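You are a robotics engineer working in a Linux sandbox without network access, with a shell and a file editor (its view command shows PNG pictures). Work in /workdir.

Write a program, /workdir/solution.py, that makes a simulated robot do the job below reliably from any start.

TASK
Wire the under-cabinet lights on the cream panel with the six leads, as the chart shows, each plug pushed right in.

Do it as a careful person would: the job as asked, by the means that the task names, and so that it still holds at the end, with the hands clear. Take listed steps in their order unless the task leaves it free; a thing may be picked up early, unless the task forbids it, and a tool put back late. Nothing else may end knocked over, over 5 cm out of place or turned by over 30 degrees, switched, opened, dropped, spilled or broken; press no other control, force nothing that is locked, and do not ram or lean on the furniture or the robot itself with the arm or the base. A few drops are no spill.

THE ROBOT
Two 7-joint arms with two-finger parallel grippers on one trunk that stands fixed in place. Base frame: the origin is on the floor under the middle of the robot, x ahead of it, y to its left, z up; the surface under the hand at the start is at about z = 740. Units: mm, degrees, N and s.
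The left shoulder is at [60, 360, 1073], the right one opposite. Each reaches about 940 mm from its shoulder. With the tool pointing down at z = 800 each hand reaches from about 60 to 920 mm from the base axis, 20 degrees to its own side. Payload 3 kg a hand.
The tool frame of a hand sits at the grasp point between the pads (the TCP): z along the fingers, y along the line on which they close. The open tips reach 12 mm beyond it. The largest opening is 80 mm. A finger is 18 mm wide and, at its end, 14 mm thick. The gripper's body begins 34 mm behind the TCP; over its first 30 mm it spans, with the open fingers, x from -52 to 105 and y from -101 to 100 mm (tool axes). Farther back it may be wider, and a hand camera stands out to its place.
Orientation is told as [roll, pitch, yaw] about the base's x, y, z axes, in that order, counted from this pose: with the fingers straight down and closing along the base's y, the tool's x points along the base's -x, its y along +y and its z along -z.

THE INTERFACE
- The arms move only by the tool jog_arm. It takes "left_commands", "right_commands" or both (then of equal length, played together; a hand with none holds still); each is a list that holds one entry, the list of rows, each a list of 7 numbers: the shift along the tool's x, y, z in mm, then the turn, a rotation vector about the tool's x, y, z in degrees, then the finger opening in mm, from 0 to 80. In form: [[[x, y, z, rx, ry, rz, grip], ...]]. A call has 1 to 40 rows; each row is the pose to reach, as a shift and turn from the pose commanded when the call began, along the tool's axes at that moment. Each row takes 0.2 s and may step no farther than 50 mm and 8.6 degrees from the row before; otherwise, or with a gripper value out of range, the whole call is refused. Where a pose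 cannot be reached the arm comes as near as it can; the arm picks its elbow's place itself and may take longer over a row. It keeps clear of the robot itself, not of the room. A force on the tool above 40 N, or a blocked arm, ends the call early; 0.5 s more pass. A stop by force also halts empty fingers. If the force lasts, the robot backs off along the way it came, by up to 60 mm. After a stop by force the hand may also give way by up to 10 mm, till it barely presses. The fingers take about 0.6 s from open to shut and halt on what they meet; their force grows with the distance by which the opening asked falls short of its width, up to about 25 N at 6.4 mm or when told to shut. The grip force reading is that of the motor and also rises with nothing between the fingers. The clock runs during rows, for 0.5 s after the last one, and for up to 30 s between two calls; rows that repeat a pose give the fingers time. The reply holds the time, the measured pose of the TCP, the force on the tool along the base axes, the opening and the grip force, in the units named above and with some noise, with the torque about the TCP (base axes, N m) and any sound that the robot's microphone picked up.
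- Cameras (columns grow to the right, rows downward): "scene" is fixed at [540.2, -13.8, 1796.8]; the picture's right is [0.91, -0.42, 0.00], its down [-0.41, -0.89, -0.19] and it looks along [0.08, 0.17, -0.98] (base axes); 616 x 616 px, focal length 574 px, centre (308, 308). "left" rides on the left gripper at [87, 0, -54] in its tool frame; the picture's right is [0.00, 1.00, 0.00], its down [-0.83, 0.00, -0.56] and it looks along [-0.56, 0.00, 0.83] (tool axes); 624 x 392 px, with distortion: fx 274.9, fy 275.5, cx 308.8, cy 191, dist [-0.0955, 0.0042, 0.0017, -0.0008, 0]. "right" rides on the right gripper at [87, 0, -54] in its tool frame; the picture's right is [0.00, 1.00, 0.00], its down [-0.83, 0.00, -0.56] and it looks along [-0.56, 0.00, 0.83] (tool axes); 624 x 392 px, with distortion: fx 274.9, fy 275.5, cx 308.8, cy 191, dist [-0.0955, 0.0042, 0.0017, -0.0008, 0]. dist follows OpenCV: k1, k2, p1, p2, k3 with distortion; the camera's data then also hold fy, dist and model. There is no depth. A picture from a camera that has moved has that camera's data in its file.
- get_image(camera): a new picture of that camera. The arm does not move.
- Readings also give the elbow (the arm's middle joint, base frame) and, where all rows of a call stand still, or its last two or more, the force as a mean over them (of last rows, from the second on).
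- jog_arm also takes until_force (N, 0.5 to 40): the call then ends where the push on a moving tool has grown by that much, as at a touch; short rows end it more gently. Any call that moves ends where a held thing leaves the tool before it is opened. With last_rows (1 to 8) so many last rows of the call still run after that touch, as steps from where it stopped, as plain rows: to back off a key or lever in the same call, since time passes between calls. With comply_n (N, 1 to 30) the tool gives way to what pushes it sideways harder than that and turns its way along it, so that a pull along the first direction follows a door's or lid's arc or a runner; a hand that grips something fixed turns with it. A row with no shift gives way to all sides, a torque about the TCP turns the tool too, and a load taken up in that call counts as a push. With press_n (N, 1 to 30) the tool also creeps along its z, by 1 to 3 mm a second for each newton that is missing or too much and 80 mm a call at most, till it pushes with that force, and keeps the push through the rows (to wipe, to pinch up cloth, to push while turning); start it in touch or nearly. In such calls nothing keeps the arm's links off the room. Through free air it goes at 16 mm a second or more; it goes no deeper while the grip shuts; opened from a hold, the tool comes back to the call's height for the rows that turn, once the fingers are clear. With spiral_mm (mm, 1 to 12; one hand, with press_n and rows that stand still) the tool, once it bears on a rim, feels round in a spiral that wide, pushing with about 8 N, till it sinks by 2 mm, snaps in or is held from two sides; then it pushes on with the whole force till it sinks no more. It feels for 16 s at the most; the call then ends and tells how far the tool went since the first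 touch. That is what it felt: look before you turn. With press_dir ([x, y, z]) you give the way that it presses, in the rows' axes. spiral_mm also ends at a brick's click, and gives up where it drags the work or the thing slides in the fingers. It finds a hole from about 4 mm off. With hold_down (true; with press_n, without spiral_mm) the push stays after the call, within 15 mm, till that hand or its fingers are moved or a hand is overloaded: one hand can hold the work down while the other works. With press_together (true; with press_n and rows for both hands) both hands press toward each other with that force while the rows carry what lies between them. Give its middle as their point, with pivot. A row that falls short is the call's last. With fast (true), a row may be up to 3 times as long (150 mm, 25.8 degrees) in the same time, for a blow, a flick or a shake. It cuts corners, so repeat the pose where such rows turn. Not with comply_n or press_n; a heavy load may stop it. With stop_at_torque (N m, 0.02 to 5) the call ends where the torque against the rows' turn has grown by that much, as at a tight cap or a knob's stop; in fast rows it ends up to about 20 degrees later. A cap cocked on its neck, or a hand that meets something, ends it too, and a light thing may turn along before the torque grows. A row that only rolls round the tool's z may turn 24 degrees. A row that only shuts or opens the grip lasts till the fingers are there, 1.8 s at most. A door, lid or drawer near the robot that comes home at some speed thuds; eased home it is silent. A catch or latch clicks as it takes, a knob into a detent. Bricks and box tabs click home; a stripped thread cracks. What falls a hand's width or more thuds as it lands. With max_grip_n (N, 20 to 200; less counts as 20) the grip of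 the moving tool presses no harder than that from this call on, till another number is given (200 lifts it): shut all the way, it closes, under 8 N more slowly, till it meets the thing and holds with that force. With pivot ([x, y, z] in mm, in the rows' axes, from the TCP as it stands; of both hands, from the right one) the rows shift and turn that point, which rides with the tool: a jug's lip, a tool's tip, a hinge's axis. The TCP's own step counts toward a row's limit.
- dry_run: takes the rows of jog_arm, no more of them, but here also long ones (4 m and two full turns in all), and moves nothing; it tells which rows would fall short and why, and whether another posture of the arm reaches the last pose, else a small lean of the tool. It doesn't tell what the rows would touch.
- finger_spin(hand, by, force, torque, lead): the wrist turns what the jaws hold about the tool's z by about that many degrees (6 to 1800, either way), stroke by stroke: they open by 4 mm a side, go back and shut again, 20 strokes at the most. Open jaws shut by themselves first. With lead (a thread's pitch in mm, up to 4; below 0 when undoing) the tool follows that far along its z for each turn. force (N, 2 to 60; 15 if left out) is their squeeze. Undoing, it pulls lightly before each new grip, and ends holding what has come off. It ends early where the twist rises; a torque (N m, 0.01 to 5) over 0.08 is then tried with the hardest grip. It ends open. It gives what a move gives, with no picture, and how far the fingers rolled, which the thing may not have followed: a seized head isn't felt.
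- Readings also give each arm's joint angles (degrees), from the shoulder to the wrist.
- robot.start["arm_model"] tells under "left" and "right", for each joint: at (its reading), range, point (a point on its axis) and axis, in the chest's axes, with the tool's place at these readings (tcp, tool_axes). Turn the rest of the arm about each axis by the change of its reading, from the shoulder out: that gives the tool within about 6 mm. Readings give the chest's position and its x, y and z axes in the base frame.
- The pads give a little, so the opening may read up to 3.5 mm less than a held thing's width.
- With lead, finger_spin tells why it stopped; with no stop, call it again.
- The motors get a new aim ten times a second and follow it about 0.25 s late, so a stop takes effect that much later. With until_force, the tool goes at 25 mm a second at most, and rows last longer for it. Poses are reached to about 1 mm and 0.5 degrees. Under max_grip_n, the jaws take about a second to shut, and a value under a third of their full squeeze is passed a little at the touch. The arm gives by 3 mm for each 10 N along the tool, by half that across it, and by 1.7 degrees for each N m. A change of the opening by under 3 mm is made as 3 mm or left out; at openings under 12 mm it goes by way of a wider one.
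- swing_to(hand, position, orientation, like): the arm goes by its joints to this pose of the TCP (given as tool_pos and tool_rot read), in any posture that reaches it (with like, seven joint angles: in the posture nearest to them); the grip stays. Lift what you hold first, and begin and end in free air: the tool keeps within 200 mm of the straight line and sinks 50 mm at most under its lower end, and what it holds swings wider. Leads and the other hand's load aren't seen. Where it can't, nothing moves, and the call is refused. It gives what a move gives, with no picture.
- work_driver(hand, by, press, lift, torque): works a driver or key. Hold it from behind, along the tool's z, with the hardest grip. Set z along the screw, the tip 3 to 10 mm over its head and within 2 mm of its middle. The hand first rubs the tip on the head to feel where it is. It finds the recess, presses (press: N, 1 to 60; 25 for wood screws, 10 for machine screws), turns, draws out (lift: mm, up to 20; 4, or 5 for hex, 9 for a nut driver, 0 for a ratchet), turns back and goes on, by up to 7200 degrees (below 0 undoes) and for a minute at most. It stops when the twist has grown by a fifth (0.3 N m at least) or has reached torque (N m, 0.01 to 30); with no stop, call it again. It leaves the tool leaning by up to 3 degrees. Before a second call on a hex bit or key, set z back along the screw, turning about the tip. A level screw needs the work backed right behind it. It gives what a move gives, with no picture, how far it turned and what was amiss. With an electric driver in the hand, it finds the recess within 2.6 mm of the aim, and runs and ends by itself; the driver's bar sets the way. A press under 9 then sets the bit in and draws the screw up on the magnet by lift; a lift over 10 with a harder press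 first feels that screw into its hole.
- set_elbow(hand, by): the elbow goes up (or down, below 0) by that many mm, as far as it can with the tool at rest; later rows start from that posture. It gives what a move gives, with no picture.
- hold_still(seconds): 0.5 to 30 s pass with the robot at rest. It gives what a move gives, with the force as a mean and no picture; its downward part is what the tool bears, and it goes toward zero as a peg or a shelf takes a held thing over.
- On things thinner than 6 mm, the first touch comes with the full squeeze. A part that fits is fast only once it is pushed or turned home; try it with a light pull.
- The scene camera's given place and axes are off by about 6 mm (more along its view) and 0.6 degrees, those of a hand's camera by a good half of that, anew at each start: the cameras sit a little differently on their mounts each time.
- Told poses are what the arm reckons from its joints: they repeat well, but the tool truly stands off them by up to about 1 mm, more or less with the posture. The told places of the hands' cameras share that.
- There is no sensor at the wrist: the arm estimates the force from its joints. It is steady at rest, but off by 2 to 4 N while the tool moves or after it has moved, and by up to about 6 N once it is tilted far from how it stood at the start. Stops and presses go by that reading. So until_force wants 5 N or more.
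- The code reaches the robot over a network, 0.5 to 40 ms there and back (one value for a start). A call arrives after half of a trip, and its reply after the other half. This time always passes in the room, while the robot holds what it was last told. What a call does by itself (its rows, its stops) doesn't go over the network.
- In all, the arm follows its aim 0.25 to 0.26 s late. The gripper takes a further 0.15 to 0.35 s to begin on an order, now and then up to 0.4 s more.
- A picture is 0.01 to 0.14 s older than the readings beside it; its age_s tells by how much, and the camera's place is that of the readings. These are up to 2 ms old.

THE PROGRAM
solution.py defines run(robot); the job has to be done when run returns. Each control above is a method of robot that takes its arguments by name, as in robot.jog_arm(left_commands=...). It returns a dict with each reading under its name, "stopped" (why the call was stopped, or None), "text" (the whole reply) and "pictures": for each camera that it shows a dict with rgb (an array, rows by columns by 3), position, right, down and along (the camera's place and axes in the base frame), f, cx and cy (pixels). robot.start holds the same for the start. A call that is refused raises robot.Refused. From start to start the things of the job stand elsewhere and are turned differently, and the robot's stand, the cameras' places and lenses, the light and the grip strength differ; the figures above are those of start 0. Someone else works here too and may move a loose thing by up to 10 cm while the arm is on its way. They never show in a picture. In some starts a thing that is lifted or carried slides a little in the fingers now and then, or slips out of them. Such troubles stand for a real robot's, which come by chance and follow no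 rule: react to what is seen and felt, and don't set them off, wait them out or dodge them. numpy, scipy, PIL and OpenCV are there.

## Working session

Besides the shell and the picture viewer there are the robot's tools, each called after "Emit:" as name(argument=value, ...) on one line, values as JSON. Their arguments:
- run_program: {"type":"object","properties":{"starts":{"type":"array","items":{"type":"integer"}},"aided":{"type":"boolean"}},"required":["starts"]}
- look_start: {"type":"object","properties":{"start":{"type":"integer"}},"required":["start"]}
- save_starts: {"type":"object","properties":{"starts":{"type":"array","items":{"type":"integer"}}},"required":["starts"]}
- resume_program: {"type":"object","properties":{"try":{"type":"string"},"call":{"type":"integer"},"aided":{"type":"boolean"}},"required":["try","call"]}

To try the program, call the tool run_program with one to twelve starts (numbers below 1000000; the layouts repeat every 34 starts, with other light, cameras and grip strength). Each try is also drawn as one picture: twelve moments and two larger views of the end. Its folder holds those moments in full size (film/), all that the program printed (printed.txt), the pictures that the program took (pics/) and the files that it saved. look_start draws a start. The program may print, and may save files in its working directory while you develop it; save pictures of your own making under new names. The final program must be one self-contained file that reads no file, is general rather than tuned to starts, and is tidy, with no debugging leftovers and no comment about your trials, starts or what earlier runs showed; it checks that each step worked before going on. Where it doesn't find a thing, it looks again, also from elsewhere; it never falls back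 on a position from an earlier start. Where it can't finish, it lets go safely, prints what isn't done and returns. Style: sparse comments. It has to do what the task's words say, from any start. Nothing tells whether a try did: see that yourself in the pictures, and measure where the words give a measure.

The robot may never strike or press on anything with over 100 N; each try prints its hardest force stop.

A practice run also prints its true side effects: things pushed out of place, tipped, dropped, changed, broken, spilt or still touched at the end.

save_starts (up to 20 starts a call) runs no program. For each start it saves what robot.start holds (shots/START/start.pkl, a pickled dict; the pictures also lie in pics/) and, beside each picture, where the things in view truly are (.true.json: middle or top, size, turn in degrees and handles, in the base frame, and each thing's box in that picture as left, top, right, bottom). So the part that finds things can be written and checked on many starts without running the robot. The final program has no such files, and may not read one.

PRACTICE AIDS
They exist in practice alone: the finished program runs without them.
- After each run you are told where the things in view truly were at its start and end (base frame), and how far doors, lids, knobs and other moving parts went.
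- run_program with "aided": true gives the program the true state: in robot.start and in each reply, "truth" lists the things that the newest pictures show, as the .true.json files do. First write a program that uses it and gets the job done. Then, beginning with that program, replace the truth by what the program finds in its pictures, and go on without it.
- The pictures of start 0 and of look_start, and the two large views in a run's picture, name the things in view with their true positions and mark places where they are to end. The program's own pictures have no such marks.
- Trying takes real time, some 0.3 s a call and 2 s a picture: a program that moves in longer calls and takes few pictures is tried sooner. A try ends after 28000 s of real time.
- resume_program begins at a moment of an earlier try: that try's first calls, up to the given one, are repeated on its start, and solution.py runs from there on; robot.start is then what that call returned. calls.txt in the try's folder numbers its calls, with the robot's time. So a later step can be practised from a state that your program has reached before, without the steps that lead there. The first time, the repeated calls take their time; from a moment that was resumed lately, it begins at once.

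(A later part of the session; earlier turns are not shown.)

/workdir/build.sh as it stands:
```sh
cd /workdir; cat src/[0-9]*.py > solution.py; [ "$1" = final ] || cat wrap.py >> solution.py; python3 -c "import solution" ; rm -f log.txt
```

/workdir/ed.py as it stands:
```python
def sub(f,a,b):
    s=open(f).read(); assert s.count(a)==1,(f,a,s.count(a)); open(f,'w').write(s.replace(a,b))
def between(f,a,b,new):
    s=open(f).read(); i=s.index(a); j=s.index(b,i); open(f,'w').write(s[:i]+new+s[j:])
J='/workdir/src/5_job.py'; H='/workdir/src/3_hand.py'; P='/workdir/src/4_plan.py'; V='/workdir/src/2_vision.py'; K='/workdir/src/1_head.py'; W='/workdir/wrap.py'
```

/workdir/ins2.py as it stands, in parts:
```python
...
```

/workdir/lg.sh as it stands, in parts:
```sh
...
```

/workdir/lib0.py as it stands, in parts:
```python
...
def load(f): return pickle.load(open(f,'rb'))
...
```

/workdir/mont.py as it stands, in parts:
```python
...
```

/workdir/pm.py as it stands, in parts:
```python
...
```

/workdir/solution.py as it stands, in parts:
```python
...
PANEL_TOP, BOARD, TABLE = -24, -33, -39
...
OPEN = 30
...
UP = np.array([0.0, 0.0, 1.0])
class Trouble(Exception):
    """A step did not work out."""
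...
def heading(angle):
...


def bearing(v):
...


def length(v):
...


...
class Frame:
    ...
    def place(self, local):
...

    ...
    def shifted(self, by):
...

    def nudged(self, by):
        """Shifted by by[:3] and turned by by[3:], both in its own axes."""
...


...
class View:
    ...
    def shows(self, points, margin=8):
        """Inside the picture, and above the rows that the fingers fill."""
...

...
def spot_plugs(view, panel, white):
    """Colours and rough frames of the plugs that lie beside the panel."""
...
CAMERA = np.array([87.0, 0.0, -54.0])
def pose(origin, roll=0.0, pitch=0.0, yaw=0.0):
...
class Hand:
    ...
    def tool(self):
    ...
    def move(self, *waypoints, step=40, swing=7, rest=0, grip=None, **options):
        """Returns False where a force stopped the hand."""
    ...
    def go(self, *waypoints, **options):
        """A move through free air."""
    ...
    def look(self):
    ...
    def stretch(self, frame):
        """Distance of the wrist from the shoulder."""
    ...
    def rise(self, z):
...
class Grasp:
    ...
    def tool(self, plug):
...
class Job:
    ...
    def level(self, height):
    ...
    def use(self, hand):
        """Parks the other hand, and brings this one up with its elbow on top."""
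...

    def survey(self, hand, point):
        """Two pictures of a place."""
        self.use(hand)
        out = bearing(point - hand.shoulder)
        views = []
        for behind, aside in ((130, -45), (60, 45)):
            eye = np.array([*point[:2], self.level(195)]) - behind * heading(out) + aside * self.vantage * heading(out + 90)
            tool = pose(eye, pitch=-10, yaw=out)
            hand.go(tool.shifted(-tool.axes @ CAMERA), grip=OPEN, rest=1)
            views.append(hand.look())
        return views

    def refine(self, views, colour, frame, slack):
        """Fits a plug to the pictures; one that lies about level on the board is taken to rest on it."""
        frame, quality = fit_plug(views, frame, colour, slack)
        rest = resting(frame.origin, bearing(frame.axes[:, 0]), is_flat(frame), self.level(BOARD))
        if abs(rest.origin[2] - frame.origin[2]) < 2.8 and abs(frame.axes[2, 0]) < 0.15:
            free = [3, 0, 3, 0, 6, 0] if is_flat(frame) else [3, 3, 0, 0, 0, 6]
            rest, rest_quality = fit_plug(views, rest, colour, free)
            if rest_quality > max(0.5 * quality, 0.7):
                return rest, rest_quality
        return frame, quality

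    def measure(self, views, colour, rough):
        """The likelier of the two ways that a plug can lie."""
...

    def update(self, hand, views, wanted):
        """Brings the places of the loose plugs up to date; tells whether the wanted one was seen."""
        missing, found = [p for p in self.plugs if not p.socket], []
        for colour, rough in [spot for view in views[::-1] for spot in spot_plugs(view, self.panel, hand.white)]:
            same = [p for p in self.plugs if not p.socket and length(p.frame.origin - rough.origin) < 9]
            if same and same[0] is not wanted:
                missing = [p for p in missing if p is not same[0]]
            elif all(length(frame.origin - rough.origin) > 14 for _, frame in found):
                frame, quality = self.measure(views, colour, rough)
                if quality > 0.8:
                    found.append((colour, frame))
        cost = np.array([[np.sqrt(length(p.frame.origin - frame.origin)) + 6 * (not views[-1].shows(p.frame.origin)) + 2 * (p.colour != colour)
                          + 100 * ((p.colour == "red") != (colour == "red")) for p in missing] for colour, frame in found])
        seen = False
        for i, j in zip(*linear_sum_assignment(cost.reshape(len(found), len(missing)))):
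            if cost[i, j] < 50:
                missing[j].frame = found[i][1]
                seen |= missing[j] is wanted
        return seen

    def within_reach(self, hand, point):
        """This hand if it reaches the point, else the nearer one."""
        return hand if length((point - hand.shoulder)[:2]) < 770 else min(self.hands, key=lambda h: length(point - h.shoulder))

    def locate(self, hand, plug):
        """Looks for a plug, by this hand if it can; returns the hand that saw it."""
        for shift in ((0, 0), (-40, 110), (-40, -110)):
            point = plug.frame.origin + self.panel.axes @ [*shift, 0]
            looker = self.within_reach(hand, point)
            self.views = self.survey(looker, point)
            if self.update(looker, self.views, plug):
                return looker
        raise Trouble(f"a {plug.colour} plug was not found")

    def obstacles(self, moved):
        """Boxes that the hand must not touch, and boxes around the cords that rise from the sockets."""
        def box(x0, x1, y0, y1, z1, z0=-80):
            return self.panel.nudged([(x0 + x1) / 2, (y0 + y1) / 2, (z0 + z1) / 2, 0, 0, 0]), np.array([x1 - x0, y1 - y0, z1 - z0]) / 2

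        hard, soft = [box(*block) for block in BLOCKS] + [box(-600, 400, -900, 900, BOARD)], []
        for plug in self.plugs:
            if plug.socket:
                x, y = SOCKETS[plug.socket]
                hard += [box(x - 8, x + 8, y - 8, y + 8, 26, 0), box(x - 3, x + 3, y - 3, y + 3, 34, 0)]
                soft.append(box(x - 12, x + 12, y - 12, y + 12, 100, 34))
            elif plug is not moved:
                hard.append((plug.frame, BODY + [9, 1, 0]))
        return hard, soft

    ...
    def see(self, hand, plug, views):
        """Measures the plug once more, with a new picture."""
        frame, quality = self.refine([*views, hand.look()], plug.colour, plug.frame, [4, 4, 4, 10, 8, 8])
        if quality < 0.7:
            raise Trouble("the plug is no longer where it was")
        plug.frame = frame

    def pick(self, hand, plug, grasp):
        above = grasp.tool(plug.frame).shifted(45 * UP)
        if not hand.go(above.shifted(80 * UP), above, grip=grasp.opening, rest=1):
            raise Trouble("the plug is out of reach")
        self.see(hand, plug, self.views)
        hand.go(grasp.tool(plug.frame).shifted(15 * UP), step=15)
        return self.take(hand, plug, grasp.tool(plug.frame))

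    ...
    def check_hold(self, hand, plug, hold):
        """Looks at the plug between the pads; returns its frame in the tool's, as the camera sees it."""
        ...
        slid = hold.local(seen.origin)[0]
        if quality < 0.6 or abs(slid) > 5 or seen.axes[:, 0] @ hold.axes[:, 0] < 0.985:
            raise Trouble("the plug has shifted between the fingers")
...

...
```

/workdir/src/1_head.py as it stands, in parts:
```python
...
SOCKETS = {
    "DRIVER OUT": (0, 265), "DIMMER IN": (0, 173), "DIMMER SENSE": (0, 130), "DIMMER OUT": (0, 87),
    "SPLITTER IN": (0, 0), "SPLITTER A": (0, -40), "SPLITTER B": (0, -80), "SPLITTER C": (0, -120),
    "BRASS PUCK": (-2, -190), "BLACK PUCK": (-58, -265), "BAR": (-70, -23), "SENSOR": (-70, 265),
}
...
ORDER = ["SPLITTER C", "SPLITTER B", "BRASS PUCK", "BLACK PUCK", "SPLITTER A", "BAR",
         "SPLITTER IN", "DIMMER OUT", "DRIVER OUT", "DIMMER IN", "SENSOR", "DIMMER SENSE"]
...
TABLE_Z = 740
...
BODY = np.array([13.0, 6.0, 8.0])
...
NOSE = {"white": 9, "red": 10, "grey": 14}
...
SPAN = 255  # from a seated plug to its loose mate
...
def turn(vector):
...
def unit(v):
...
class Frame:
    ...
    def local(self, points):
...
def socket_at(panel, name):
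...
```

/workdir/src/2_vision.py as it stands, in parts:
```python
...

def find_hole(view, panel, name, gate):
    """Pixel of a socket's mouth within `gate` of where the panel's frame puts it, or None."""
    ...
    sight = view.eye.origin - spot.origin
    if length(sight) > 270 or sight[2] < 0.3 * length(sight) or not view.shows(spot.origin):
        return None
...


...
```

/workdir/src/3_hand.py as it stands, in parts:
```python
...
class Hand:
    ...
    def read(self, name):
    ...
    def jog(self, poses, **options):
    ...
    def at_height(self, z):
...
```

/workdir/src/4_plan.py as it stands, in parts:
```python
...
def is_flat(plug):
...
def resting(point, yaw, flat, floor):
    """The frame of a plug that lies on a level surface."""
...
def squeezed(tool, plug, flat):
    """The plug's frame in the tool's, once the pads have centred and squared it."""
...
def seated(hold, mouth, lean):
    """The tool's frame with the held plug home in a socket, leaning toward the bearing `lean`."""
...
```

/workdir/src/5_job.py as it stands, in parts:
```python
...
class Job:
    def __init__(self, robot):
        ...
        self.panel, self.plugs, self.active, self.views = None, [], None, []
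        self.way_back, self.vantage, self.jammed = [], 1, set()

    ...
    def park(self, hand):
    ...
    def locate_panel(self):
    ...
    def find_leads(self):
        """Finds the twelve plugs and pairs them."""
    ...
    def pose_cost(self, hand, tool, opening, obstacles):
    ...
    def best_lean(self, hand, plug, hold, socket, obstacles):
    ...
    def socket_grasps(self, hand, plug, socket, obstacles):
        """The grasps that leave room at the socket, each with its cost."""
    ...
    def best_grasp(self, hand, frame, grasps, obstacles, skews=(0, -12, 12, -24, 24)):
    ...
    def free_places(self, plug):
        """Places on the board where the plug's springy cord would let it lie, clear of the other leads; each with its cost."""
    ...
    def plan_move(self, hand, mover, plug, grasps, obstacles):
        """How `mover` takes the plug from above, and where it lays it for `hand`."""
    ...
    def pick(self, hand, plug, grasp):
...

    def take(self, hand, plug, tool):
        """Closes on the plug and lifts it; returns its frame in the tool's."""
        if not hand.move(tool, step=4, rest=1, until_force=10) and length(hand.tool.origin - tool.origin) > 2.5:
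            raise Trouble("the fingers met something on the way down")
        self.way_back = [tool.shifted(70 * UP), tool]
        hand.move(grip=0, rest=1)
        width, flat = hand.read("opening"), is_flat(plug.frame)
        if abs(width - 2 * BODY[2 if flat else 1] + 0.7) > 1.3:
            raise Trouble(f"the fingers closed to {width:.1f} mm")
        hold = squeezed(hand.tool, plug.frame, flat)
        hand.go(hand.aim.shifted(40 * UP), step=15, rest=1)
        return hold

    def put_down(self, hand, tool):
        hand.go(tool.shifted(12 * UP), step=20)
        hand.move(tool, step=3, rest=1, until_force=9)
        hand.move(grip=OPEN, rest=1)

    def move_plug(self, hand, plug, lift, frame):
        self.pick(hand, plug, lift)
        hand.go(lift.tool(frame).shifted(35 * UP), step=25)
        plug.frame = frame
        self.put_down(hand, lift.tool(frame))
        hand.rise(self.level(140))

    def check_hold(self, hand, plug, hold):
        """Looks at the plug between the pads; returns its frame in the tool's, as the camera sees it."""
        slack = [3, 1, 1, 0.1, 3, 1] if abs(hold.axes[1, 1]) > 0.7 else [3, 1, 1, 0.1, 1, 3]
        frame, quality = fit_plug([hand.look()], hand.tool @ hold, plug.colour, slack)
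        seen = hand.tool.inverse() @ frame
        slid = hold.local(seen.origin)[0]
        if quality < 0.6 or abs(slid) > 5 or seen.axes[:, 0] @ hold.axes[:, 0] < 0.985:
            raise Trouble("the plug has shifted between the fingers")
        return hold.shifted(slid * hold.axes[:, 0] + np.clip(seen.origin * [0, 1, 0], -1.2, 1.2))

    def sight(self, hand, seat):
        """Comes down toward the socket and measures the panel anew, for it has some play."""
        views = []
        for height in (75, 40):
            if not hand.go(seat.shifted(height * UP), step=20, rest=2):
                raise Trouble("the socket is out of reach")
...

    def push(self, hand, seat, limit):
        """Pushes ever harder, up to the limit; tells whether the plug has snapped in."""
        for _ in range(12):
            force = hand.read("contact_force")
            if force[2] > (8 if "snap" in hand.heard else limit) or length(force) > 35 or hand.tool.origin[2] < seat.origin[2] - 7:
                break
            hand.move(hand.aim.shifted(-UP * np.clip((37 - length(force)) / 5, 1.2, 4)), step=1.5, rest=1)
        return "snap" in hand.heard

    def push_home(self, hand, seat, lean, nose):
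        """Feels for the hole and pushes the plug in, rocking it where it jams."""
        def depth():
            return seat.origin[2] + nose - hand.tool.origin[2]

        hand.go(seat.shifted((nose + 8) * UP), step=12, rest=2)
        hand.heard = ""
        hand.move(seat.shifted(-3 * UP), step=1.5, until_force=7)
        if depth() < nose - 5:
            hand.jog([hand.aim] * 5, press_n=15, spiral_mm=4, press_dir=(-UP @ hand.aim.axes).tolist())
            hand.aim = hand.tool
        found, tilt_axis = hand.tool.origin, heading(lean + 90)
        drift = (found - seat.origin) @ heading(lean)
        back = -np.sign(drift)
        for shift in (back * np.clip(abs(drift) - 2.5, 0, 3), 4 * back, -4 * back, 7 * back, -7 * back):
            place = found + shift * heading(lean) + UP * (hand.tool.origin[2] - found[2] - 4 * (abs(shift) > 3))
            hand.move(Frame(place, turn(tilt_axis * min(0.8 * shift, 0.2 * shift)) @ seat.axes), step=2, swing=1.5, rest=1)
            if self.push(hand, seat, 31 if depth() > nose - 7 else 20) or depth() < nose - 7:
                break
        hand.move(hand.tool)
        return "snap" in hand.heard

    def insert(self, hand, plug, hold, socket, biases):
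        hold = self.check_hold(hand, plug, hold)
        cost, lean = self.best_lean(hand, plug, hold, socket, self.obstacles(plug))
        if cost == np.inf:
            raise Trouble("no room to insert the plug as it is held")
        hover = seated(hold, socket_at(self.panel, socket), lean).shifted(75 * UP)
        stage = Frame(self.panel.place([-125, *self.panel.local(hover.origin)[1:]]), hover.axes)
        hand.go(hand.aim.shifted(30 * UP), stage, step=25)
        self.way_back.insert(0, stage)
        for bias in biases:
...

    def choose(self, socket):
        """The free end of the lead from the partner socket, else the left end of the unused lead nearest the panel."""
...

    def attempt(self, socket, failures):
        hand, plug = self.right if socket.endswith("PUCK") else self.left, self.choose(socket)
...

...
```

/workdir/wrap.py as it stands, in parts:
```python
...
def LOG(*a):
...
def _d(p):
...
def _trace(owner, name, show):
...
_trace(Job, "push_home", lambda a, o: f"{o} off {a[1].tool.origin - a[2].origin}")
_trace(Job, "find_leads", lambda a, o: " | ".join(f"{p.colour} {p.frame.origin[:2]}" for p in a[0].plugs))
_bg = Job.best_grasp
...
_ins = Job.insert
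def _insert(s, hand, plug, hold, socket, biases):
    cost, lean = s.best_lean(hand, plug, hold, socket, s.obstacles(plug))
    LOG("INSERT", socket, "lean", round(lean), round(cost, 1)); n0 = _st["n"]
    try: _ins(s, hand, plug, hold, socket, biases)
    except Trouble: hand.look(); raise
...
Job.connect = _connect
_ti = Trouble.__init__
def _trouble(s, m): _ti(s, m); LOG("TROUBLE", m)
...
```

```bash
cd /workdir && awk '{n=substr($1,2)+0; if(n>=108&&n<=120) print}' runs/022_start2/log.txt | grep -v "PIC\|fit_plug" | cut -c1-200; echo; awk '{n=substr($1,2)+0; if(n>=112&&n<=130) print}' runs/022_start9/log.txt | grep -v "PIC\|fit_plug" | cut -c1-200; python3 ins2.py 022_
```

```text
[108 185s]    jog r 4  [811.0, -72.3, 802.6] [0.0, -49.2, 89.7] F [4.1, -3.1, 20.3] o 11.2 q [-11, 77, 44, 60, 10, 47, -95]   
[109 186s]    jog r 4  [811.6, -74.1, 801.1] [0.2, -49.3, 89.6] F [1.2, -7.7, 24.0] o 11.2 q [-11, 77, 44, 60, 10, 47, -95]   
[110 187s]    jog r 3  [811.7, -76.5, 795.4] [0.1, -47.5, 89.4] F [2.5, -15.6, 16.8] o 11.6 q [-10, 77, 42, 60, 9, 47, -94]   
[111 188s]    jog r 3  [811.2, -74.8, 794.2] [0.5, -46.7, 88.9] F [-1.4, -16.0, 19.1] o 11.2 q [-10, 76, 42, 60, 8, 47, -93]   
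[112 190s]    jog r 6  [809.2, -74.4, 795.6] [0.0, -47.7, 90.2] F [2.1, 1.7, 18.0] o 11.2 q [-10, 77, 43, 60, 9, 47, -95]   
[113 192s]    jog r 7  [810.8, -72.6, 795.0] [0.8, -44.6, 89.1] F [-2.5, -16.4, 17.3] o 11.2 q [-8, 76, 41, 59, 7, 47, -92]   
[114 194s]    jog r 9  [808.3, -73.7, 797.1] [-0.1, -48.3, 90.4] F [4.6, 7.7, 18.7] o 11.2 q [-11, 77, 43, 60, 9, 47, -95]   
[115 196s]    jog r 4  [808.4, -73.4, 796.1] [-0.1, -47.8, 90.3] F [0.0, 5.6, 23.9] o 11.2 q [-10, 76, 43, 60, 9, 47, -95]   
[116 196s]    jog r 1  [804.9, -71.8, 794.6] [0.5, -47.0, 90.3] F [1.6, -2.4, 6.4] o 11.2 q [-10, 76, 42, 61, 8, 47, -94]   
[116 196s] push_home False off [-8.3 -3.6 -8.6] (0.1)
[117 197s]    jog r 2  [803.8, -70.4, 794.8] [0.9, -47.1, 89.9] F [-3.2, -1.2, 5.6] o 11.2 q [-10, 76, 42, 61, 8, 47, -94]   
[118 201s]    jog r 14 {'until_force': 7} [802.4, -69.0, 812.4] [1.4, -47.7, 89.7] F [-1.3, 1.5, -0.7] o 11.2 q [-11, 74, 43, 63, 9, 47, -94]   
[119 202s]    jog r 6  [808.6, -62.8, 871.7] [1.8, -49.8, 88.8] F [-2.7, -0.2, -1.2] o 11.2 q [-12, 70, 45, 64, 11, 50, -91]   
[119 202s] TROUBLE the socket is out of reach

[112 197s]    jog r 4  [583.6, 4.0, 920.0] [0.0, 0.1, 10.9] F [-1.2, 1.2, -0.2] o 30.1 q [33, 25, 2, 107, -1, 48, 24]   
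[113 198s]    jog r 5  [579.2, -53.3, 936.9] [-0.1, -9.8, 35.0] F [-0.4, -0.1, 0.4] o 30.1 q [26, 15, 5, 123, -1, 32, -4]   
[115 200s]    jog r 4  [584.7, 61.0, 936.8] [0.0, -10.0, 34.9] F [-0.8, -1.7, -0.1] o 30.1 q [35, 26, 4, 107, -4, 38, 6]   
[116 200s] refine white [586.5   2.5 754.9] yaw -176.9 el 0.0 roll -0.0 q 0.92 (0.1)
[116 200s] refine white [586.8   3.2 753.2] yaw -179.6 el -2.2 roll 88.9 q 0.37 (0.1)
[116 200s] locate right [586.5   2.5 754.9] yaw -176.9 el 0.0 roll -0.0 (0.6)
[116 200s] PLAN 9.9 Grasp(angle=45, back=21, skew=-12, flip=False) seat [4.7]
[117 204s]    jog r 14  [593.9, 0.9, 810.1] [0.1, 45.2, -8.5] F [0.8, 0.7, 0.7] o 33.1 q [24, 63, 5, 58, 20, 96, 31]   
[118 204s] refine white [585.6   2.2 756.1] yaw -175.4 el 8.0 roll -2.6 q 0.84 (0.2)
[119 205s]    jog r 3  [592.8, -0.5, 780.5] [-0.2, 53.0, -7.5] F [0.2, 0.8, 1.1] o 33.1 q [22, 84, 10, 27, 19, 114, 35]   
[120 206s]    jog r 5 {'until_force': 10} [592.8, -0.4, 780.8] [-0.2, 53.0, -7.5] F [0.3, 0.7, 1.1] o 33.1 q [22, 84, 10, 27, 19, 114, 35]   
[121 207s]    jog r 2  [592.8, -0.4, 780.8] [-0.2, 53.0, -7.5] F [0.2, 0.7, 1.1] o 0.0 q [22, 84, 10, 27, 19, 114, 35]   
[121 207s] TROUBLE the fingers closed to 0.0 mm
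[122 209s]    jog r 2  [592.8, -0.4, 780.8] [-0.2, 53.0, -7.5] F [0.3, 0.6, 1.1] o 30.0 q [22, 84, 10, 27, 19, 114, 35]   
[123 210s]    jog r 4  [593.4, -0.3, 935.1] [-0.3, 52.8, -7.6] F [1.2, 0.8, 0.4] o 30.0 q [19, 63, 12, 44, 20, 117, 39]   
[124 213s]    jog r 12  [530.2, 19.6, 937.6] [0.2, -10.2, 34.4] F [0.5, -0.5, 0.3] o 30.0 q [27, 16, 12, 123, -7, 32, 9]   
[126 214s]    jog r 4  [640.1, -15.1, 936.4] [0.2, -10.1, 34.4] F [0.1, 0.0, -0.1] o 30.0 q [22, 26, 10, 106, -5, 38, -1]   
[127 214s] refine white [586.1   2.5 754.9] yaw -176.3 el 0.0 roll -0.0 q 0.98 (0.1)
[127 214s] refine white [585.7   2.6 755.4] yaw -178.8 el 1.6 roll 71.3 q 0.09 (0.1)
[127 214s] locate right [586.1   2.5 754.9] yaw -176.3 el 0.0 roll -0.0 (0.4)
[127 214s] PLAN 10.1 Grasp(angle=45, back=21, skew=-12, flip=False) seat [4.7]
[127 214s] plan_move 29.4 [581.7   3.8 754.9] yaw -169.0 el 0.0 roll -0.0 Grasp(angle=90, back=15, skew=0, flip=False) (0.5)
[128 217s]    jog r 8  [587.1, 2.7, 807.6] [0.3, 0.3, 3.5] F [0.2, 0.7, 0.1] o 30.0 q [30, 37, 4, 106, -4, 37, 33]   
[129 217s] refine white [586.5   2.3 754.9] yaw -175.6 el 0.0 roll -0.0 q 0.90 (0.2)
[130 219s]    jog r 3  [587.9, 2.7, 778.0] [0.3, 0.3, 4.0] F [-0.7, 0.6, -0.2] o 30.0 q [30, 41, 4, 105, -4, 34, 33]   
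SPLITTER C   +3,-0,3/17 +1,+2,2/6 +2,-0,8/6 +0,+2,2/9 -2,-0,9/6 +0,-1,8/3 +1,-2,3/9 +2,+1,3/10 -2,-0,9/6 -2,-1,9/5 +1,-0,3/17
SPLITTER B   +3,+1,8/11 +1,+0,7/4 +4,-1,6/6 +2,+1,5/6 +1,+1,2/11 -2,+0,5/7 +0,+0,6/4 +0,+0,8/4 +1,-1,3/9 +0,-1,3/10 -0,-1,1/6 +4,+0,2/17
BRASS PUCK   +1,-1,8/4 +6,-1,9/7 +5,-1,7/14 +1,+1,5/8 -2,+1,9/5 +4,-2,5/17 FAIL +2,-0,8/5 -0,+1,3/9 +3,-1,2/17 +1,+0,7/6 +1,+1,5/7
BLACK PUCK   +6,+1,7/8 +6,-2,8/10 +1,-0,6/6 +1,+0,9/4 -3,-1,7/6 -2,+1,9/6
SPLITTER A   +8,-1,6/17 FAIL FAIL +1,-3,6/17 +3,-1,3/17 +0,-2,3/10 -2,+0,7/6 +1,+1,3/12 -1,-2,5/11 +1,-0,7/4 -0,-1,4/7 +1,-1,3/11
BAR          +1,+3,2/7 +1,+3,2/7 -2,-0,5/5 -2,-1,9/7 +1,-0,8/6 +0,+3,3/7 -0,+1,4/9
SPLITTER IN  +2,+1,4/12 +3,-1,7/18 +1,+2,5/13 -1,+2,2/17 +3,+2,2/17 -1,-2,3/10 +1,-0,6/3 -1,-0,6/7
DIMMER OUT   -1,+1,1/8 -2,-1,3/17 +3,+3,6/11 +1,-1,2/17 +1,-0,9/6 +3,-1,8/5 +0,+2,2/6 +0,+1,6/11 +1,+1,4/10
DRIVER OUT   -1,-1,5/10 +3,+3,5/17 +3,+3,2/11 +0,-0,3/10 -1,+1,8/5 +2,+4,8/10 +1,+2,5/9 +1,+2,2/6 +2,-2,4/11
DIMMER IN    +3,+0,2/6 -0,+3,6/12 +4,+1,3/17 +0,-2,5/7 -0,-0,1/7 -2,-1,2/17 -1,-1,3/7 +2,+2,3/10 +1,-0,7/3
SENSOR       +1,-0,6/4 +0,-0,12/3 +1,-0,9/3 +2,+1,2/17 +1,+2,1/6 +1,+2,1/6 -4,+0,9/8 -1,+3,2/17
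DIMMER SENSE +2,-2,3/17 +1,+0,8/4 +1,+0,5/6 -1,+2,2/16 -0,-0,8/4 -1,-1,6/9 +0,+0,6/4
```

```bash
cd /workdir && cp -r src src_022 && python3 - <<'E'
from ed import *
between(J,"    def survey(","    def refine(",'''    def survey(self, hand, point):
        """Two pictures of a place."""
        self.use(hand)
        out = bearing(point - hand.shoulder)
        views = []
        for behind, aside, pitch in ((130, -45, -7), (60, 45, 6)):
            eye = np.array([*point[:2], self.level(195)]) - behind * heading(out) + aside * self.vantage * heading(out + 90)
            tools = [pose(eye, pitch=p, yaw=out).nudged([*-CAMERA, 0, 0, 0]) for p in np.linspace(pitch, -12, 4)]
            hand.go(next((tool for tool in tools if hand.stretch(tool) < 700), tools[-1]), grip=OPEN, rest=1)
            views.append(hand.look())
        return views

''')
sub(J,"if rest_quality > max(0.5 * quality, 0.7):","if rest_quality > max(0.5 * quality, 0.6):")
between(J,"    def update(","    def within_reach(",'''    def update(self, hand, views, wanted):
        """Brings the places of the loose plugs up to date. Returns those that were measured, and places worth a closer look."""
        missing, found, doubtful = [p for p in self.plugs if not p.socket], [], []
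        for colour, rough in [spot for view in views[::-1] for spot in spot_plugs(view, self.panel, hand.white)]:
            same = [p for p in self.plugs if not p.socket and length(p.frame.origin - rough.origin) < 9]
            if same and same[0] is not wanted:
                missing = [p for p in missing if p is not same[0]]
            elif all(length(frame.origin - rough.origin) > 14 for _, frame in found):
                frame, quality = self.measure(views, colour, rough)
                if quality > 0.7:
                    found.append((colour, frame))
                elif (colour == "red") == (wanted.colour == "red"):
                    doubtful.append(rough.origin)
        cost = np.array([[np.sqrt(length(p.frame.origin - frame.origin)) + 6 * (not views[-1].shows(p.frame.origin))
                          + 2 * (p.colour != colour) + 100 * ((p.colour == "red") != (colour == "red"))
                          for p in missing] for colour, frame in found]).reshape(len(found), len(missing))
        pairs = [(found[i][1], missing[j]) for i, j in zip(*linear_sum_assignment(cost)) if cost[i, j] < 50]
        for frame, plug in pairs:
            plug.frame = frame
        return [plug for _, plug in pairs], doubtful

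''')
between(J,"    def locate(self, hand","    def obstacles(",'''    def locate(self, hand, plug):
        """Looks for a plug, by this hand if it can; returns the hand that saw it."""
        sweep = [self.panel.place([-185, y, BOARD]) for y in range(-360, 361, 120)]
        places = [plug.frame.origin, *sorted(sweep, key=lambda point: length(point - plug.frame.origin))[:4]]
        for k, point in enumerate(places):
            looker = self.within_reach(hand, point)
            self.views = self.survey(looker, point)
            measured, doubtful = self.update(looker, self.views, plug)
            if plug in measured:
                return looker
            fresh = [spot for spot in doubtful if all(length(spot - place) > 30 for place in places[:k + 1])]
            if len(places) < 8:
                places[k + 1:k + 1] = fresh[:1]
        raise Trouble(f"a {plug.colour} plug was not found")

''')
sub(J,'''        if quality < 0.7:
            raise Trouble("the plug is no longer''','''        if quality < 0.5:
            raise Trouble("the plug is no longer''')
sub(J,"if quality < 0.6 or abs(slid) > 5","if quality < 0.35 or abs(slid) > 5")
sub(J,'''        hand.go(grasp.tool(plug.frame).shifted(15 * UP), step=15)
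        return''','''        if not hand.go(grasp.tool(plug.frame).shifted(15 * UP), step=15, rest=1):
            raise Trouble("the plug is out of reach")
        return''')
E
cat > exp1.py <<'E'

def _run(robot):
    job = Job(robot); h = job.left; job.active = h
    job.panel = Frame([819.6, 131.6, 778.4], np.eye(3)); h.mount = np.array([1.26, 2.56, 1.68, -0.1, -0.06, -0.25])
    p = np.array([703.7, -61.8, 753.4])
    top = p + UP * (8 + 12)
    h.go(pose(top + 60 * UP, 0, 0, -30), grip=0, rest=1); h.look()
    h.go(pose(top + 10 * UP, 0, 0, -30), step=15, rest=2)
    h.move(pose(top - 4 * UP, 0, 0, -30), step=1.5, until_force=6, rest=1)
    h.look()
    h.move(h.aim.shifted([-40, 0, 0]), step=4, rest=1)
    h.look()
    h.rise(900); h.look()
    robot.get_image(camera="scene")
E
(cat src/[0-9]*.py wrap.py exp1.py) > solution.py; python3 -c "import solution"; rm -f log.txt; sed -n 290,294p runs/022_start1/calls.txt | cut -c1-150
```

```text
290 478.9 s get_image
291 480.4 s jog_arm
292 480.5 s get_image
293 484.2 s jog_arm
294 485.4 s jog_arm
```

Emit:
resume_program(try="022_start1", call=292, aided=true)

```text
start 1: the program ran to its end; ended at 491 s after 10 calls; force stops 1, the hardest at 58 N; side effects: none; picture: runs/023_start1/film.png
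truly, at the start (base frame, mm): red supply lead middle [570.0, 345.0, 749.0]; red supply plug middle [570.0, 511.0, 754.0], turned -75.0 degrees; red supply plug middle [570.0, 179.0, 754.0], turned -52.0 degrees; red supply lead middle [622.0, 345.0, 749.0]; red supply plug middle [622.0, 511.0, 754.0], turned -75.0 degrees; red supply plug middle [622.0, 179.0, 754.0], turned -53.0 degrees; grey sensor lead middle [674.0, 345.0, 749.0]; grey sensor plug middle [674.0, 513.0, 754.0], turned -79.0 degrees; grey sensor plug middle [674.0, 177.0, 754.0], turned -57.0 degrees; white lamp lead middle [570.0, -85.0, 749.0]; white lamp plug middle [570.0, 80.0, 754.0], turned -71.0 degrees; white lamp plug middle [570.0, -250.0, 754.0], turned -59.0 degrees; white lamp lead middle [622.0, -85.0, 749.0]; white lamp plug middle [622.0, 80.0, 754.0], turned -71.0 degrees; white lamp plug middle [622.0, -250.0, 754.0], turned -59.0 degrees; white lamp lead middle [674.0, -85.0, 749.0]
truly, at the end (base frame, mm): red supply lead middle [571.0, 342.0, 749.0]; red supply plug middle [572.0, 508.0, 754.0], turned -19.0 degrees; red supply plug middle [572.0, 176.0, 754.0], turned 161.0 degrees; red supply lead middle [623.0, 342.0, 749.0]; red supply plug middle [624.0, 508.0, 754.0], turned -19.0 degrees; red supply plug middle [624.0, 176.0, 754.0], turned 163.0 degrees; grey sensor lead middle [675.0, 342.0, 749.0]; grey sensor plug middle [676.0, 510.0, 754.0], turned 11.0 degrees; grey sensor plug middle [676.0, 174.0, 754.0], turned -157.0 degrees; white lamp lead middle [769.0, 64.0, 778.0]; white lamp plug middle [820.0, 92.0, 791.0], turned 90.0 degrees; white lamp plug middle [694.0, -64.0, 754.0], turned 162.0 degrees; white lamp lead middle [823.0, -17.0, 876.0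]; white lamp plug middle [819.0, 53.0, 791.0], turned -89.0 degrees; white lamp plug middle [817.0, -58.0, 791.0], turned -89.0 degrees; white lamp lead middle [793.0, -72.0, 869.0]
```

```bash
cd /workdir && sh lg.sh 023_start1 0 20; python3 pm.py 023_start1 2 0.9 2 5 7 9
```

```text
[1 482s] jog l 5 [704.3, -61.1, 833.6] [-0.1, 0.0, -30.0] F [0.3, -1.6, -0.8] o 0.0 
[3 484s] jog l 6 [704.2, -61.4, 783.0] [-0.1, 0.0, -30.1] F [-1.5, -0.4, 0.1] o 0.0 
[4 486s] jog l 11 {'until_force': 6} [704.2, -61.4, 773.9] [0.0, 0.0, -30.1] F [-1.2, -0.1, 1.9] o 0.0 STOP 10: the force on the tool changed by as much as was asked; the
[6 489s] jog l 11 [664.5, -60.9, 773.8] [0.0, -0.1, -30.1] F [1.2, 1.6, -0.6] o 0.0 
[8 490s] jog l 4 [663.8, -61.1, 899.7] [0.0, 0.0, -30.1] F [-0.2, -0.8, -1.4] o 0.0 
```

View /workdir/v/a.png

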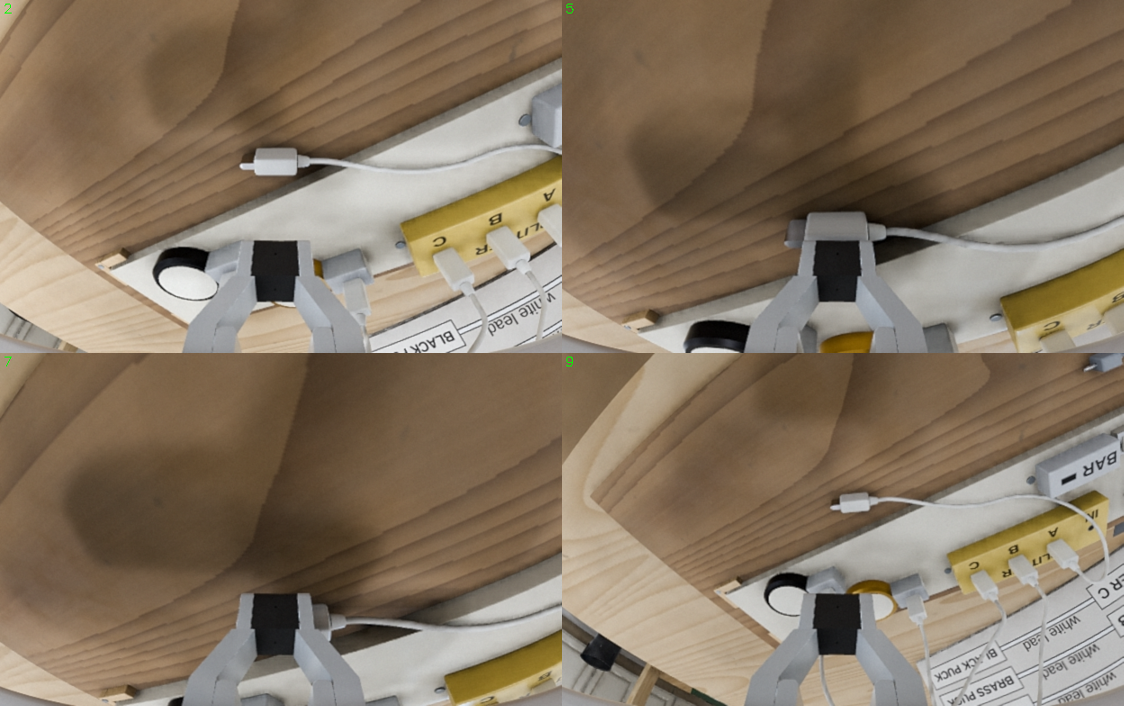

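```bash
cd /workdir && python3 - <<'E'
from ed import *
sub('exp1.py',"    h.move(h.aim.shifted([-40, 0, 0]), step=4, rest=1)\n","    h.move(h.aim, rest=2, press_n=7)\n    h.move(h.aim.shifted([-40, 0, 0]), step=4, rest=1, press_n=7); h.aim = h.tool\n")
E
(cat src/[0-9]*.py wrap.py exp1.py) > solution.py; python3 -c "import solution"; rm -f log.txt
```

```text
(no output)
```

Emit:
resume_program(try="022_start1", call=292)

```text
start 1: the program ran to its end; ended at 492 s after 11 calls; force stops 0; side effects: none; picture: runs/024_start1/film.png
truly, at the start (base frame, mm): red supply lead middle [570.0, 345.0, 749.0]; red supply plug middle [570.0, 511.0, 754.0], turned -75.0 degrees; red supply plug middle [570.0, 179.0, 754.0], turned -52.0 degrees; red supply lead middle [622.0, 345.0, 749.0]; red supply plug middle [622.0, 511.0, 754.0], turned -75.0 degrees; red supply plug middle [622.0, 179.0, 754.0], turned -53.0 degrees; grey sensor lead middle [674.0, 345.0, 749.0]; grey sensor plug middle [674.0, 513.0, 754.0], turned -79.0 degrees; grey sensor plug middle [674.0, 177.0, 754.0], turned -57.0 degrees; white lamp lead middle [570.0, -85.0, 749.0]; white lamp plug middle [570.0, 80.0, 754.0], turned -71.0 degrees; white lamp plug middle [570.0, -250.0, 754.0], turned -59.0 degrees; white lamp lead middle [622.0, -85.0, 749.0]; white lamp plug middle [622.0, 80.0, 754.0], turned -71.0 degrees; white lamp plug middle [622.0, -250.0, 754.0], turned -59.0 degrees; white lamp lead middle [674.0, -85.0, 749.0]
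truly, at the end (base frame, mm): red supply lead middle [571.0, 342.0, 749.0]; red supply plug middle [572.0, 508.0, 754.0], turned -29.0 degrees; red supply plug middle [572.0, 176.0, 754.0], turned 148.0 degrees; red supply lead middle [623.0, 342.0, 749.0]; red supply plug middle [624.0, 508.0, 754.0], turned -29.0 degrees; red supply plug middle [624.0, 176.0, 754.0], turned 151.0 degrees; grey sensor lead middle [675.0, 342.0, 749.0]; grey sensor plug middle [676.0, 510.0, 754.0], turned 2.0 degrees; grey sensor plug middle [676.0, 174.0, 754.0], turned -161.0 degrees; white lamp lead middle [761.0, 59.0, 777.0]; white lamp plug middle [820.0, 92.0, 791.0], turned 90.0 degrees; white lamp plug middle [669.0, -63.0, 754.0], turned 173.0 degrees; white lamp lead middle [823.0, -17.0, 876.0]; white lamp plug middle [819.0, 53.0, 791.0], turned -89.0 degrees; white lamp plug middle [817.0, -58.0, 791.0], turned -89.0 degrees; white lamp lead middle [793.0, -72.0, 869.0]
```

```bash
cd /workdir && sh lg.sh 024_start1 0 20; python3 pm.py 024_start1 2 0.7 8 10
```

```text
[1 482s] jog l 5 [704.4, -60.9, 833.4] [0.0, 0.1, -30.2] F [0.4, -1.4, -0.8] o 0.0 
[3 484s] jog l 6 [704.3, -61.4, 783.6] [0.0, 0.1, -30.2] F [-2.0, -0.7, 0.7] o 0.0 
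[4 486s] jog l 11 {'until_force': 6} [704.4, -61.3, 774.0] [0.0, 0.1, -30.2] F [-1.7, -0.8, 2.1] o 0.0 STOP 11: the force on the tool changed by as much as was asked; the
[6 488s] jog l 3 {'press_n': 7} [704.6, -61.4, 773.9] [0.0, 0.0, -30.2] F [-3.9, 0.7, 7.3] o 0.0 
[7 490s] jog l 11 {'press_n': 7} [666.6, -61.1, 773.9] [0.0, -0.4, -30.1] F [5.3, -0.2, 6.2] o 0.0 
[9 492s] jog l 4 [665.1, -61.3, 894.6] [0.0, 0.1, -30.2] F [-0.2, -2.2, -1.4] o 0.0 
```

View /workdir/v/a.png

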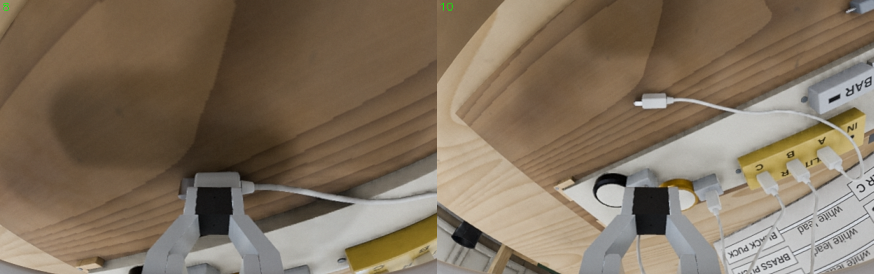

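```bash
cd /workdir && cat runs/0[12]*/log.txt | grep "   jog" | sed 's/.*q \[[^]]*\]//' | sed 's/stopped in row [0-9]*//; s/\[[^]]*\]//; s/[0-9]\+/N/g; s/  */ /g' | sort | uniq -c | sort -rn | head -20; python3 - <<'E'
import pickle
ev=pickle.load(open('/workdir/runs/022_start3/ev.pkl','rb'))
pics=[e for e in ev if e[0]=='pic' and e[4]]
for t in pics[-1][4][:4]: print(t)
E
```

```text
   6102  
    134  snap 
     92  (left hand): the force on the tool changed by as much as was asked; the 
     81  (left hand): it sank and bears again, or is held from two sides; the comm 
     69  (left hand): the force on the tool changed by as much as was asked; the c 
     49  (right hand): the force on the tool changed by as much as was asked; the 
     40  (left hand): it sank and bears again, or is held from two sides; the comm snap 
     13  (right hand): it sank and bears again, or is held from two sides; the com snap 
     13  (right hand): it sank and bears again, or is held from two sides; the com 
      2  (left hand): the force on the tool passed its limit at N N (the readings 
      1  pop 
      1  (left hand): the held thing left the tool; the commanded pose is now the thud 
{'name': 'red supply lead', 'centre': [826.0, 342.0, 877.0], 'corners': [[832.0, 313.0, 929.0], [813.0, 402.0, 811.0], [813.0, 401.0, 815.0], [816.0, 306.0, 868.0]], 'top_z': 933.0}
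{'name': 'red supply plug', 'centre': [813.0, 401.0, 791.0], 'size': [16.0, 12.0, 44.0], 'yaw': -75.0, 'tilt': 1, 'foot_top_z': [769.0, 813.0]}
{'name': 'red supply plug', 'centre': [813.0, 309.0, 790.0], 'size': [16.0, 12.0, 44.0], 'yaw': -180.0, 'tilt': 1, 'foot_top_z': [769.0, 812.0]}
{'name': 'red supply lead', 'centre': [798.0, 136.0, 823.0], 'corners': [[814.0, 223.0, 812.0], [814.0, 223.0, 812.0], [768.0, 96.0, 800.0], [803.0, 82.0, 824.0]], 'top_z': 842.0}
```

```bash
cd /workdir && python3 - <<'E'
from ed import *
sub(J,"self.way_back, self.vantage, self.jammed = [], 1, set()","self.held, self.way_back, self.vantage, self.jammed = None, [], 1, set()")
between(J,"    def take(","    def check_hold(",'''    def take(self, hand, plug, tool):
        """Closes on the plug and lifts it; returns its frame in the tool's."""
        if not hand.move(tool, step=4, rest=1, until_force=10) and length(hand.tool.origin - tool.origin) > 2.5:
            raise Trouble("the fingers met something on the way down")
        hand.move(grip=0, rest=1)
        width, flat = hand.read("opening"), is_flat(plug.frame)
        if abs(width - 2 * BODY[2 if flat else 1] + 0.7) > 1.3:
            raise Trouble(f"the fingers closed to {width:.1f} mm")
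        hold = squeezed(hand.tool, plug.frame, flat)
        self.held, self.way_back = plug, [tool.shifted(70 * UP), tool]
        hand.go(hand.aim.shifted(40 * UP), step=15, rest=1)
        return hold

    def put_down(self, hand, tool):
        hand.go(tool.shifted(30 * UP), step=20, rest=1)
        hand.move(tool, step=3, rest=1, until_force=9)
        hand.move(grip=OPEN, rest=1)
        self.held = None

    def move_plug(self, hand, plug, lift, frame):
        self.pick(hand, plug, lift)
        hand.go(lift.tool(frame).shifted(35 * UP), step=25)
        self.put_down(hand, lift.tool(frame))
        plug.frame = frame
        hand.rise(self.level(140))

    def drag(self, hand, plug, obstacles):
        """Slides a plug that the fingers cannot get around toward a free place, under their shut tips."""
        top = plug.frame.origin + UP * (12 + BODY[1 if is_flat(plug.frame) else 2])
        tools = [pose(top, yaw=bearing(top - hand.shoulder) + angle) for angle in (0, -45, 45, -90, 90)]
        cost, tool = min(((self.pose_cost(hand, tool, 0, obstacles), tool) for tool in tools), key=first)
        places = [place for place in self.free_places(plug) if length(place[1].origin - plug.frame.origin) > 35]
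        if cost == np.inf or not places:
            raise Trouble("no room to take the plug")
        way = 40 * unit((min(places, key=first)[1].origin - top) * [1, 1, 0])
        hand.go(tool.shifted(120 * UP), tool.shifted(10 * UP), step=25, grip=0, rest=2)
        if not hand.move(tool.shifted(-4 * UP), step=1.5, rest=1, until_force=6):
            hand.move(rest=2, press_n=7)
            hand.move(hand.aim.shifted(way), step=4, rest=1, press_n=7)
            hand.aim, plug.frame = hand.tool, plug.frame.shifted(way)
        hand.rise(self.level(140))

''')
between(J,"    def push(self","    def choose(",'''    def push(self, hand, seat, limit):
        """Pushes ever harder, up to the limit; tells whether the plug has snapped in."""
        for _ in range(12):
            force, off = hand.read("contact_force"), hand.tool.origin - seat.origin
            if force[2] > (8 if "snap" in hand.heard else limit) or length(force) > 35 or off[2] < -7 or length(off[:2]) > 9:
                break
            hand.move(hand.aim.shifted(-UP * np.clip((37 - length(force)) / 5, 1.2, 4)), step=1.5, rest=1)
        return "snap" in hand.heard

    def push_home(self, hand, seat, lean, nose):
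        """Feels for the hole and pushes the plug in, rocking it where it jams."""
        def depth():
            return seat.origin[2] + nose - hand.tool.origin[2]

        hand.go(seat.shifted((nose + 8) * UP), step=12, rest=2)
        hand.heard = ""
        hand.move(seat.shifted(-3 * UP), step=1.5, until_force=7)
        if depth() < nose - 5:
            hand.jog([hand.aim] * 5, press_n=15, spiral_mm=4, press_dir=(-UP @ hand.aim.axes).tolist())
            hand.aim = hand.tool
        found, tilt_axis = hand.tool.origin, heading(lean + 90)
        drift = (found - seat.origin) @ heading(lean)
        back = -np.sign(drift)
        for shift in (back * np.clip(abs(drift) - 2.5, 0, 5), 4 * back, -4 * back, 7 * back, -7 * back):
            place = found + shift * heading(lean) + UP * (hand.tool.origin[2] - found[2] - 4 * (abs(shift) > 3))
            hand.move(Frame(place, turn(tilt_axis * min(0.8 * shift, 0.2 * shift)) @ seat.axes), step=2, swing=1.5, rest=1)
            if self.push(hand, seat, 31 if depth() > nose - 7 else 20) or not nose - 7 < depth() < nose + 7:
                break
        hand.move(hand.tool)
        return "snap" in hand.heard

    def free_jam(self, hand, seat):
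        """Draws the plug out. If it sticks, lets it stand straight, takes it anew and pushes it in."""
        hand.move(hand.aim.shifted(2 * UP), rest=1)
        if hand.move(hand.aim.shifted(20 * UP), step=1.5, until_force=7):
            raise Trouble("the plug did not go in")
        hand.move(hand.aim.shifted(-2 * UP), grip=hand.read("opening") + 11, rest=1)
        hand.move(seat.shifted(3 * UP), step=3, swing=2, rest=1, until_force=8)
        hand.move(grip=0, rest=1)
        self.push(hand, seat, 31)
        hand.move(hand.tool)
        return "snap" in hand.heard

    def insert(self, hand, plug, hold, socket, bias):
        hold = self.check_hold(hand, plug, hold)
        cost, lean = self.best_lean(hand, plug, hold, socket, self.obstacles(plug))
        if cost == np.inf:
            raise Trouble("no room to insert the plug as it is held")
        hover = seated(hold, socket_at(self.panel, socket), lean).shifted(75 * UP)
        stage = Frame(self.panel.place([-125, *self.panel.local(hover.origin)[1:]]), hover.axes)
        hand.go(hand.aim.shifted(30 * UP), stage, step=25)
        self.way_back.insert(0, stage)
        self.sight(hand, hover.shifted(-75 * UP))
        self.trail(plug.mate, hover.origin)
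        seat = seated(hold, socket_at(self.panel, socket) + bias * heading(lean), lean)
        if not (self.push_home(hand, seat, lean, NOSE[plug.colour]) or self.free_jam(hand, seat)):
            self.jammed.add(socket)
        plug.socket, plug.frame, self.held = socket, hand.tool @ hold, None
        hand.move(grip=hand.read("opening") + 11, rest=1)
        hand.go(hand.aim.nudged([0, 0, -45, 0, 0, 0]), step=15)
        hand.rise(self.level(170))

    def trail(self, plug, point):
        """Expects a loose plug to have followed its mate toward the point."""
        pull = (plug.frame.origin - point) * [1, 1, 0]
        if not plug.socket and length(pull) > SPAN:
            plug.frame = plug.frame.shifted(pull * (SPAN / length(pull) - 1))

    def let_go(self, hand):
        """Lays a held plug back where it was taken, opens the fingers and lifts the hand."""
        with suppress(Trouble):
            if self.held and hand.read("opening") > 5:
                *way, tool = self.way_back
                if len(way) > 1:
                    hand.go(hand.at_height(way[0].origin[2]), *way, step=20)
                self.put_down(hand, tool)
        if self.held:
            self.held.frame = Frame([*hand.tool.origin[:2], self.held.frame.origin[2]], self.held.frame.axes)
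            self.held = None
        hand.move(grip=max(hand.grip, OPEN), rest=1)
        with suppress(Trouble):
            hand.rise(TABLE_Z + 180)

''')
s=open(J).read(); i=s.index("    def attempt(")
open(J,'w').write(s[:i]+'''    def attempt(self, socket, tries):
        """Plugs the socket, or lays its plug where that can be done."""
        hand, plug = self.right if socket.endswith("PUCK") else self.left, self.choose(socket)
        mover = self.locate(hand, plug)
        obstacles = self.obstacles(plug)
        grasps = self.socket_grasps(hand, plug, socket, obstacles)
        cost, grasp = self.best_grasp(hand, plug.frame, grasps, obstacles) if mover is hand else (np.inf, None)
        stuck = tries % 3 == 2
        if cost > 15 + 10 * tries or stuck:
            better, lift, frame = self.plan_move(hand, mover, plug, grasps, obstacles)
            if better + 5 < cost + 25 * stuck:
                return self.move_plug(mover, plug, lift, frame)
        if cost == np.inf:
            return self.drag(mover, plug, obstacles)
        self.insert(hand, plug, self.pick(hand, plug, grasp), socket, bias=(0, 0, 0, -1.5, 1.5)[tries % 5])

    def connect(self, socket):
        for tries in range(9):
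            if socket in self.filled():
                return
            try:
                self.attempt(socket, tries)
            except Trouble as trouble:
                print(f"{socket}: {trouble}")
                self.let_go(self.active)
                self.vantage *= -1

    def filled(self):
        return {plug.socket for plug in self.plugs}

    def inspect(self):
        """Looks along the panel; a socket whose hole shows has lost its plug."""
        for hand, y in ((self.left, 190), (self.left, -20), (self.right, -210)):
            self.use(hand)
            hand.rise(self.level(200))
            hand.go(self.panel @ pose([-90, y, 200]), grip=80, rest=1)
            view = hand.look()
            for plug in self.plugs:
                if plug.socket and find_hole(view, self.panel, plug.socket, 5) is not None:
                    plug.socket, plug.frame = None, resting(self.panel.place([-150, SOCKETS[plug.socket][1], 0]), 0, False, self.level(BOARD))

    def work(self):
        self.locate_panel()
        self.find_leads()
        for _ in range(2):
            for socket in ORDER:
                self.connect(socket)
            self.inspect()
            if self.filled() >= set(ORDER):
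                break

    def finish(self):
        if self.active:
            self.let_go(self.active)
            with suppress(Trouble):
                self.park(self.active)
        for socket in ORDER:
            if socket not in self.filled():
                print(f"Not done: {socket} has no plug.")
            elif socket in self.jammed:
                print(f"Not done: the plug in {socket} did not snap home.")


def run(robot):
    job = Job(robot)
    try:
        job.work()
    except (Trouble, robot.Refused) as trouble:
        print(f"Stopped: {trouble}")
    job.finish()
''')
sub(W,"def _insert(s, hand, plug, hold, socket, biases):","def _insert(s, hand, plug, hold, socket, bias):")
sub(W,"_ins(s, hand, plug, hold, socket, biases)","_ins(s, hand, plug, hold, socket, bias)")
sub(W,"_trace(Job, \"find_leads\"","_trace(Job, \"drag\", lambda a, o: _d(a[2].frame))\n_trace(Job, \"free_jam\", lambda a, o: o)\n_trace(Job, \"inspect\", lambda a, o: set(ORDER) - a[0].filled())\n_trace(Job, \"find_leads\"")
E
sh build.sh; grep -n "top_z" -r runs/022_start3/printed.txt | head -2; python3 - <<'E'
import pickle,glob
for f in sorted(glob.glob('/workdir/runs/022_start*/ev.pkl')):
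    ev=pickle.load(open(f,'rb'))
    pics=[e for e in ev if e[0]=='pic' and e[4]]
    print(f[14:26],[t.get('top_z') for t in pics[-1][4] if 'lead' in t['name']])
E
```

```text
022_start1/e [754.0, 754.0, 754.0, 830.0, 928.0, 910.0]
022_start10/ [933.0, 853.0, 937.0, 865.0, 927.0, 910.0]
022_start11/ [932.0, 848.0, 935.0, 867.0, 928.0, 910.0]
022_start12/ [933.0, 850.0, 937.0, 870.0, 927.0, 910.0]
022_start13/ [932.0, 852.0, 936.0, 866.0, 927.0, 910.0]
022_start14/ [930.0, 849.0, 794.0, 867.0, 927.0, 911.0]
022_start2/e [932.0, 850.0, 935.0, 878.0, 931.0, 913.0]
022_start3/e [933.0, 842.0, 936.0, 888.0, 928.0, 911.0]
022_start5/e [754.0, 754.0, 754.0, 754.0, 928.0, 833.0]
022_start6/e [932.0, 848.0, 937.0, 870.0, 927.0, 911.0]
022_start7/e [754.0, 754.0, 754.0, 754.0, 928.0, 832.0]
022_start9/e [932.0, 852.0, 936.0, 869.0, 927.0, 911.0]
```

```bash
cd /workdir && python3 - <<'E'
from ed import *
sub(V,"def find_hole(view, panel, name, gate):","def find_hole(view, panel, name, gate, farthest=270):")
sub(V,"if length(sight) > 270 or","if length(sight) > farthest or")
sub(J,"find_hole(view, self.panel, plug.socket, 5) is not None","find_hole(view, self.panel, plug.socket, 5, 360) is not None")
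sub(J,"    except (Trouble, robot.Refused) as trouble:\n        print(f\"Stopped","    except Exception as trouble:\n        print(f\"Stopped")
sub(J,"            except Trouble as trouble:\n                print(f\"{socket}","            except (Trouble, self.robot.Refused) as trouble:\n                print(f\"{socket}")
sub(W,"_ti = Trouble.__init__","""_wk = Job.work
def _work(s):
    try: _wk(s)
    except Exception: LOG(traceback.format_exc()); raise
Job.work = _work
_ti = Trouble.__init__""")
E
sh build.sh
```

```text
(no output)
```

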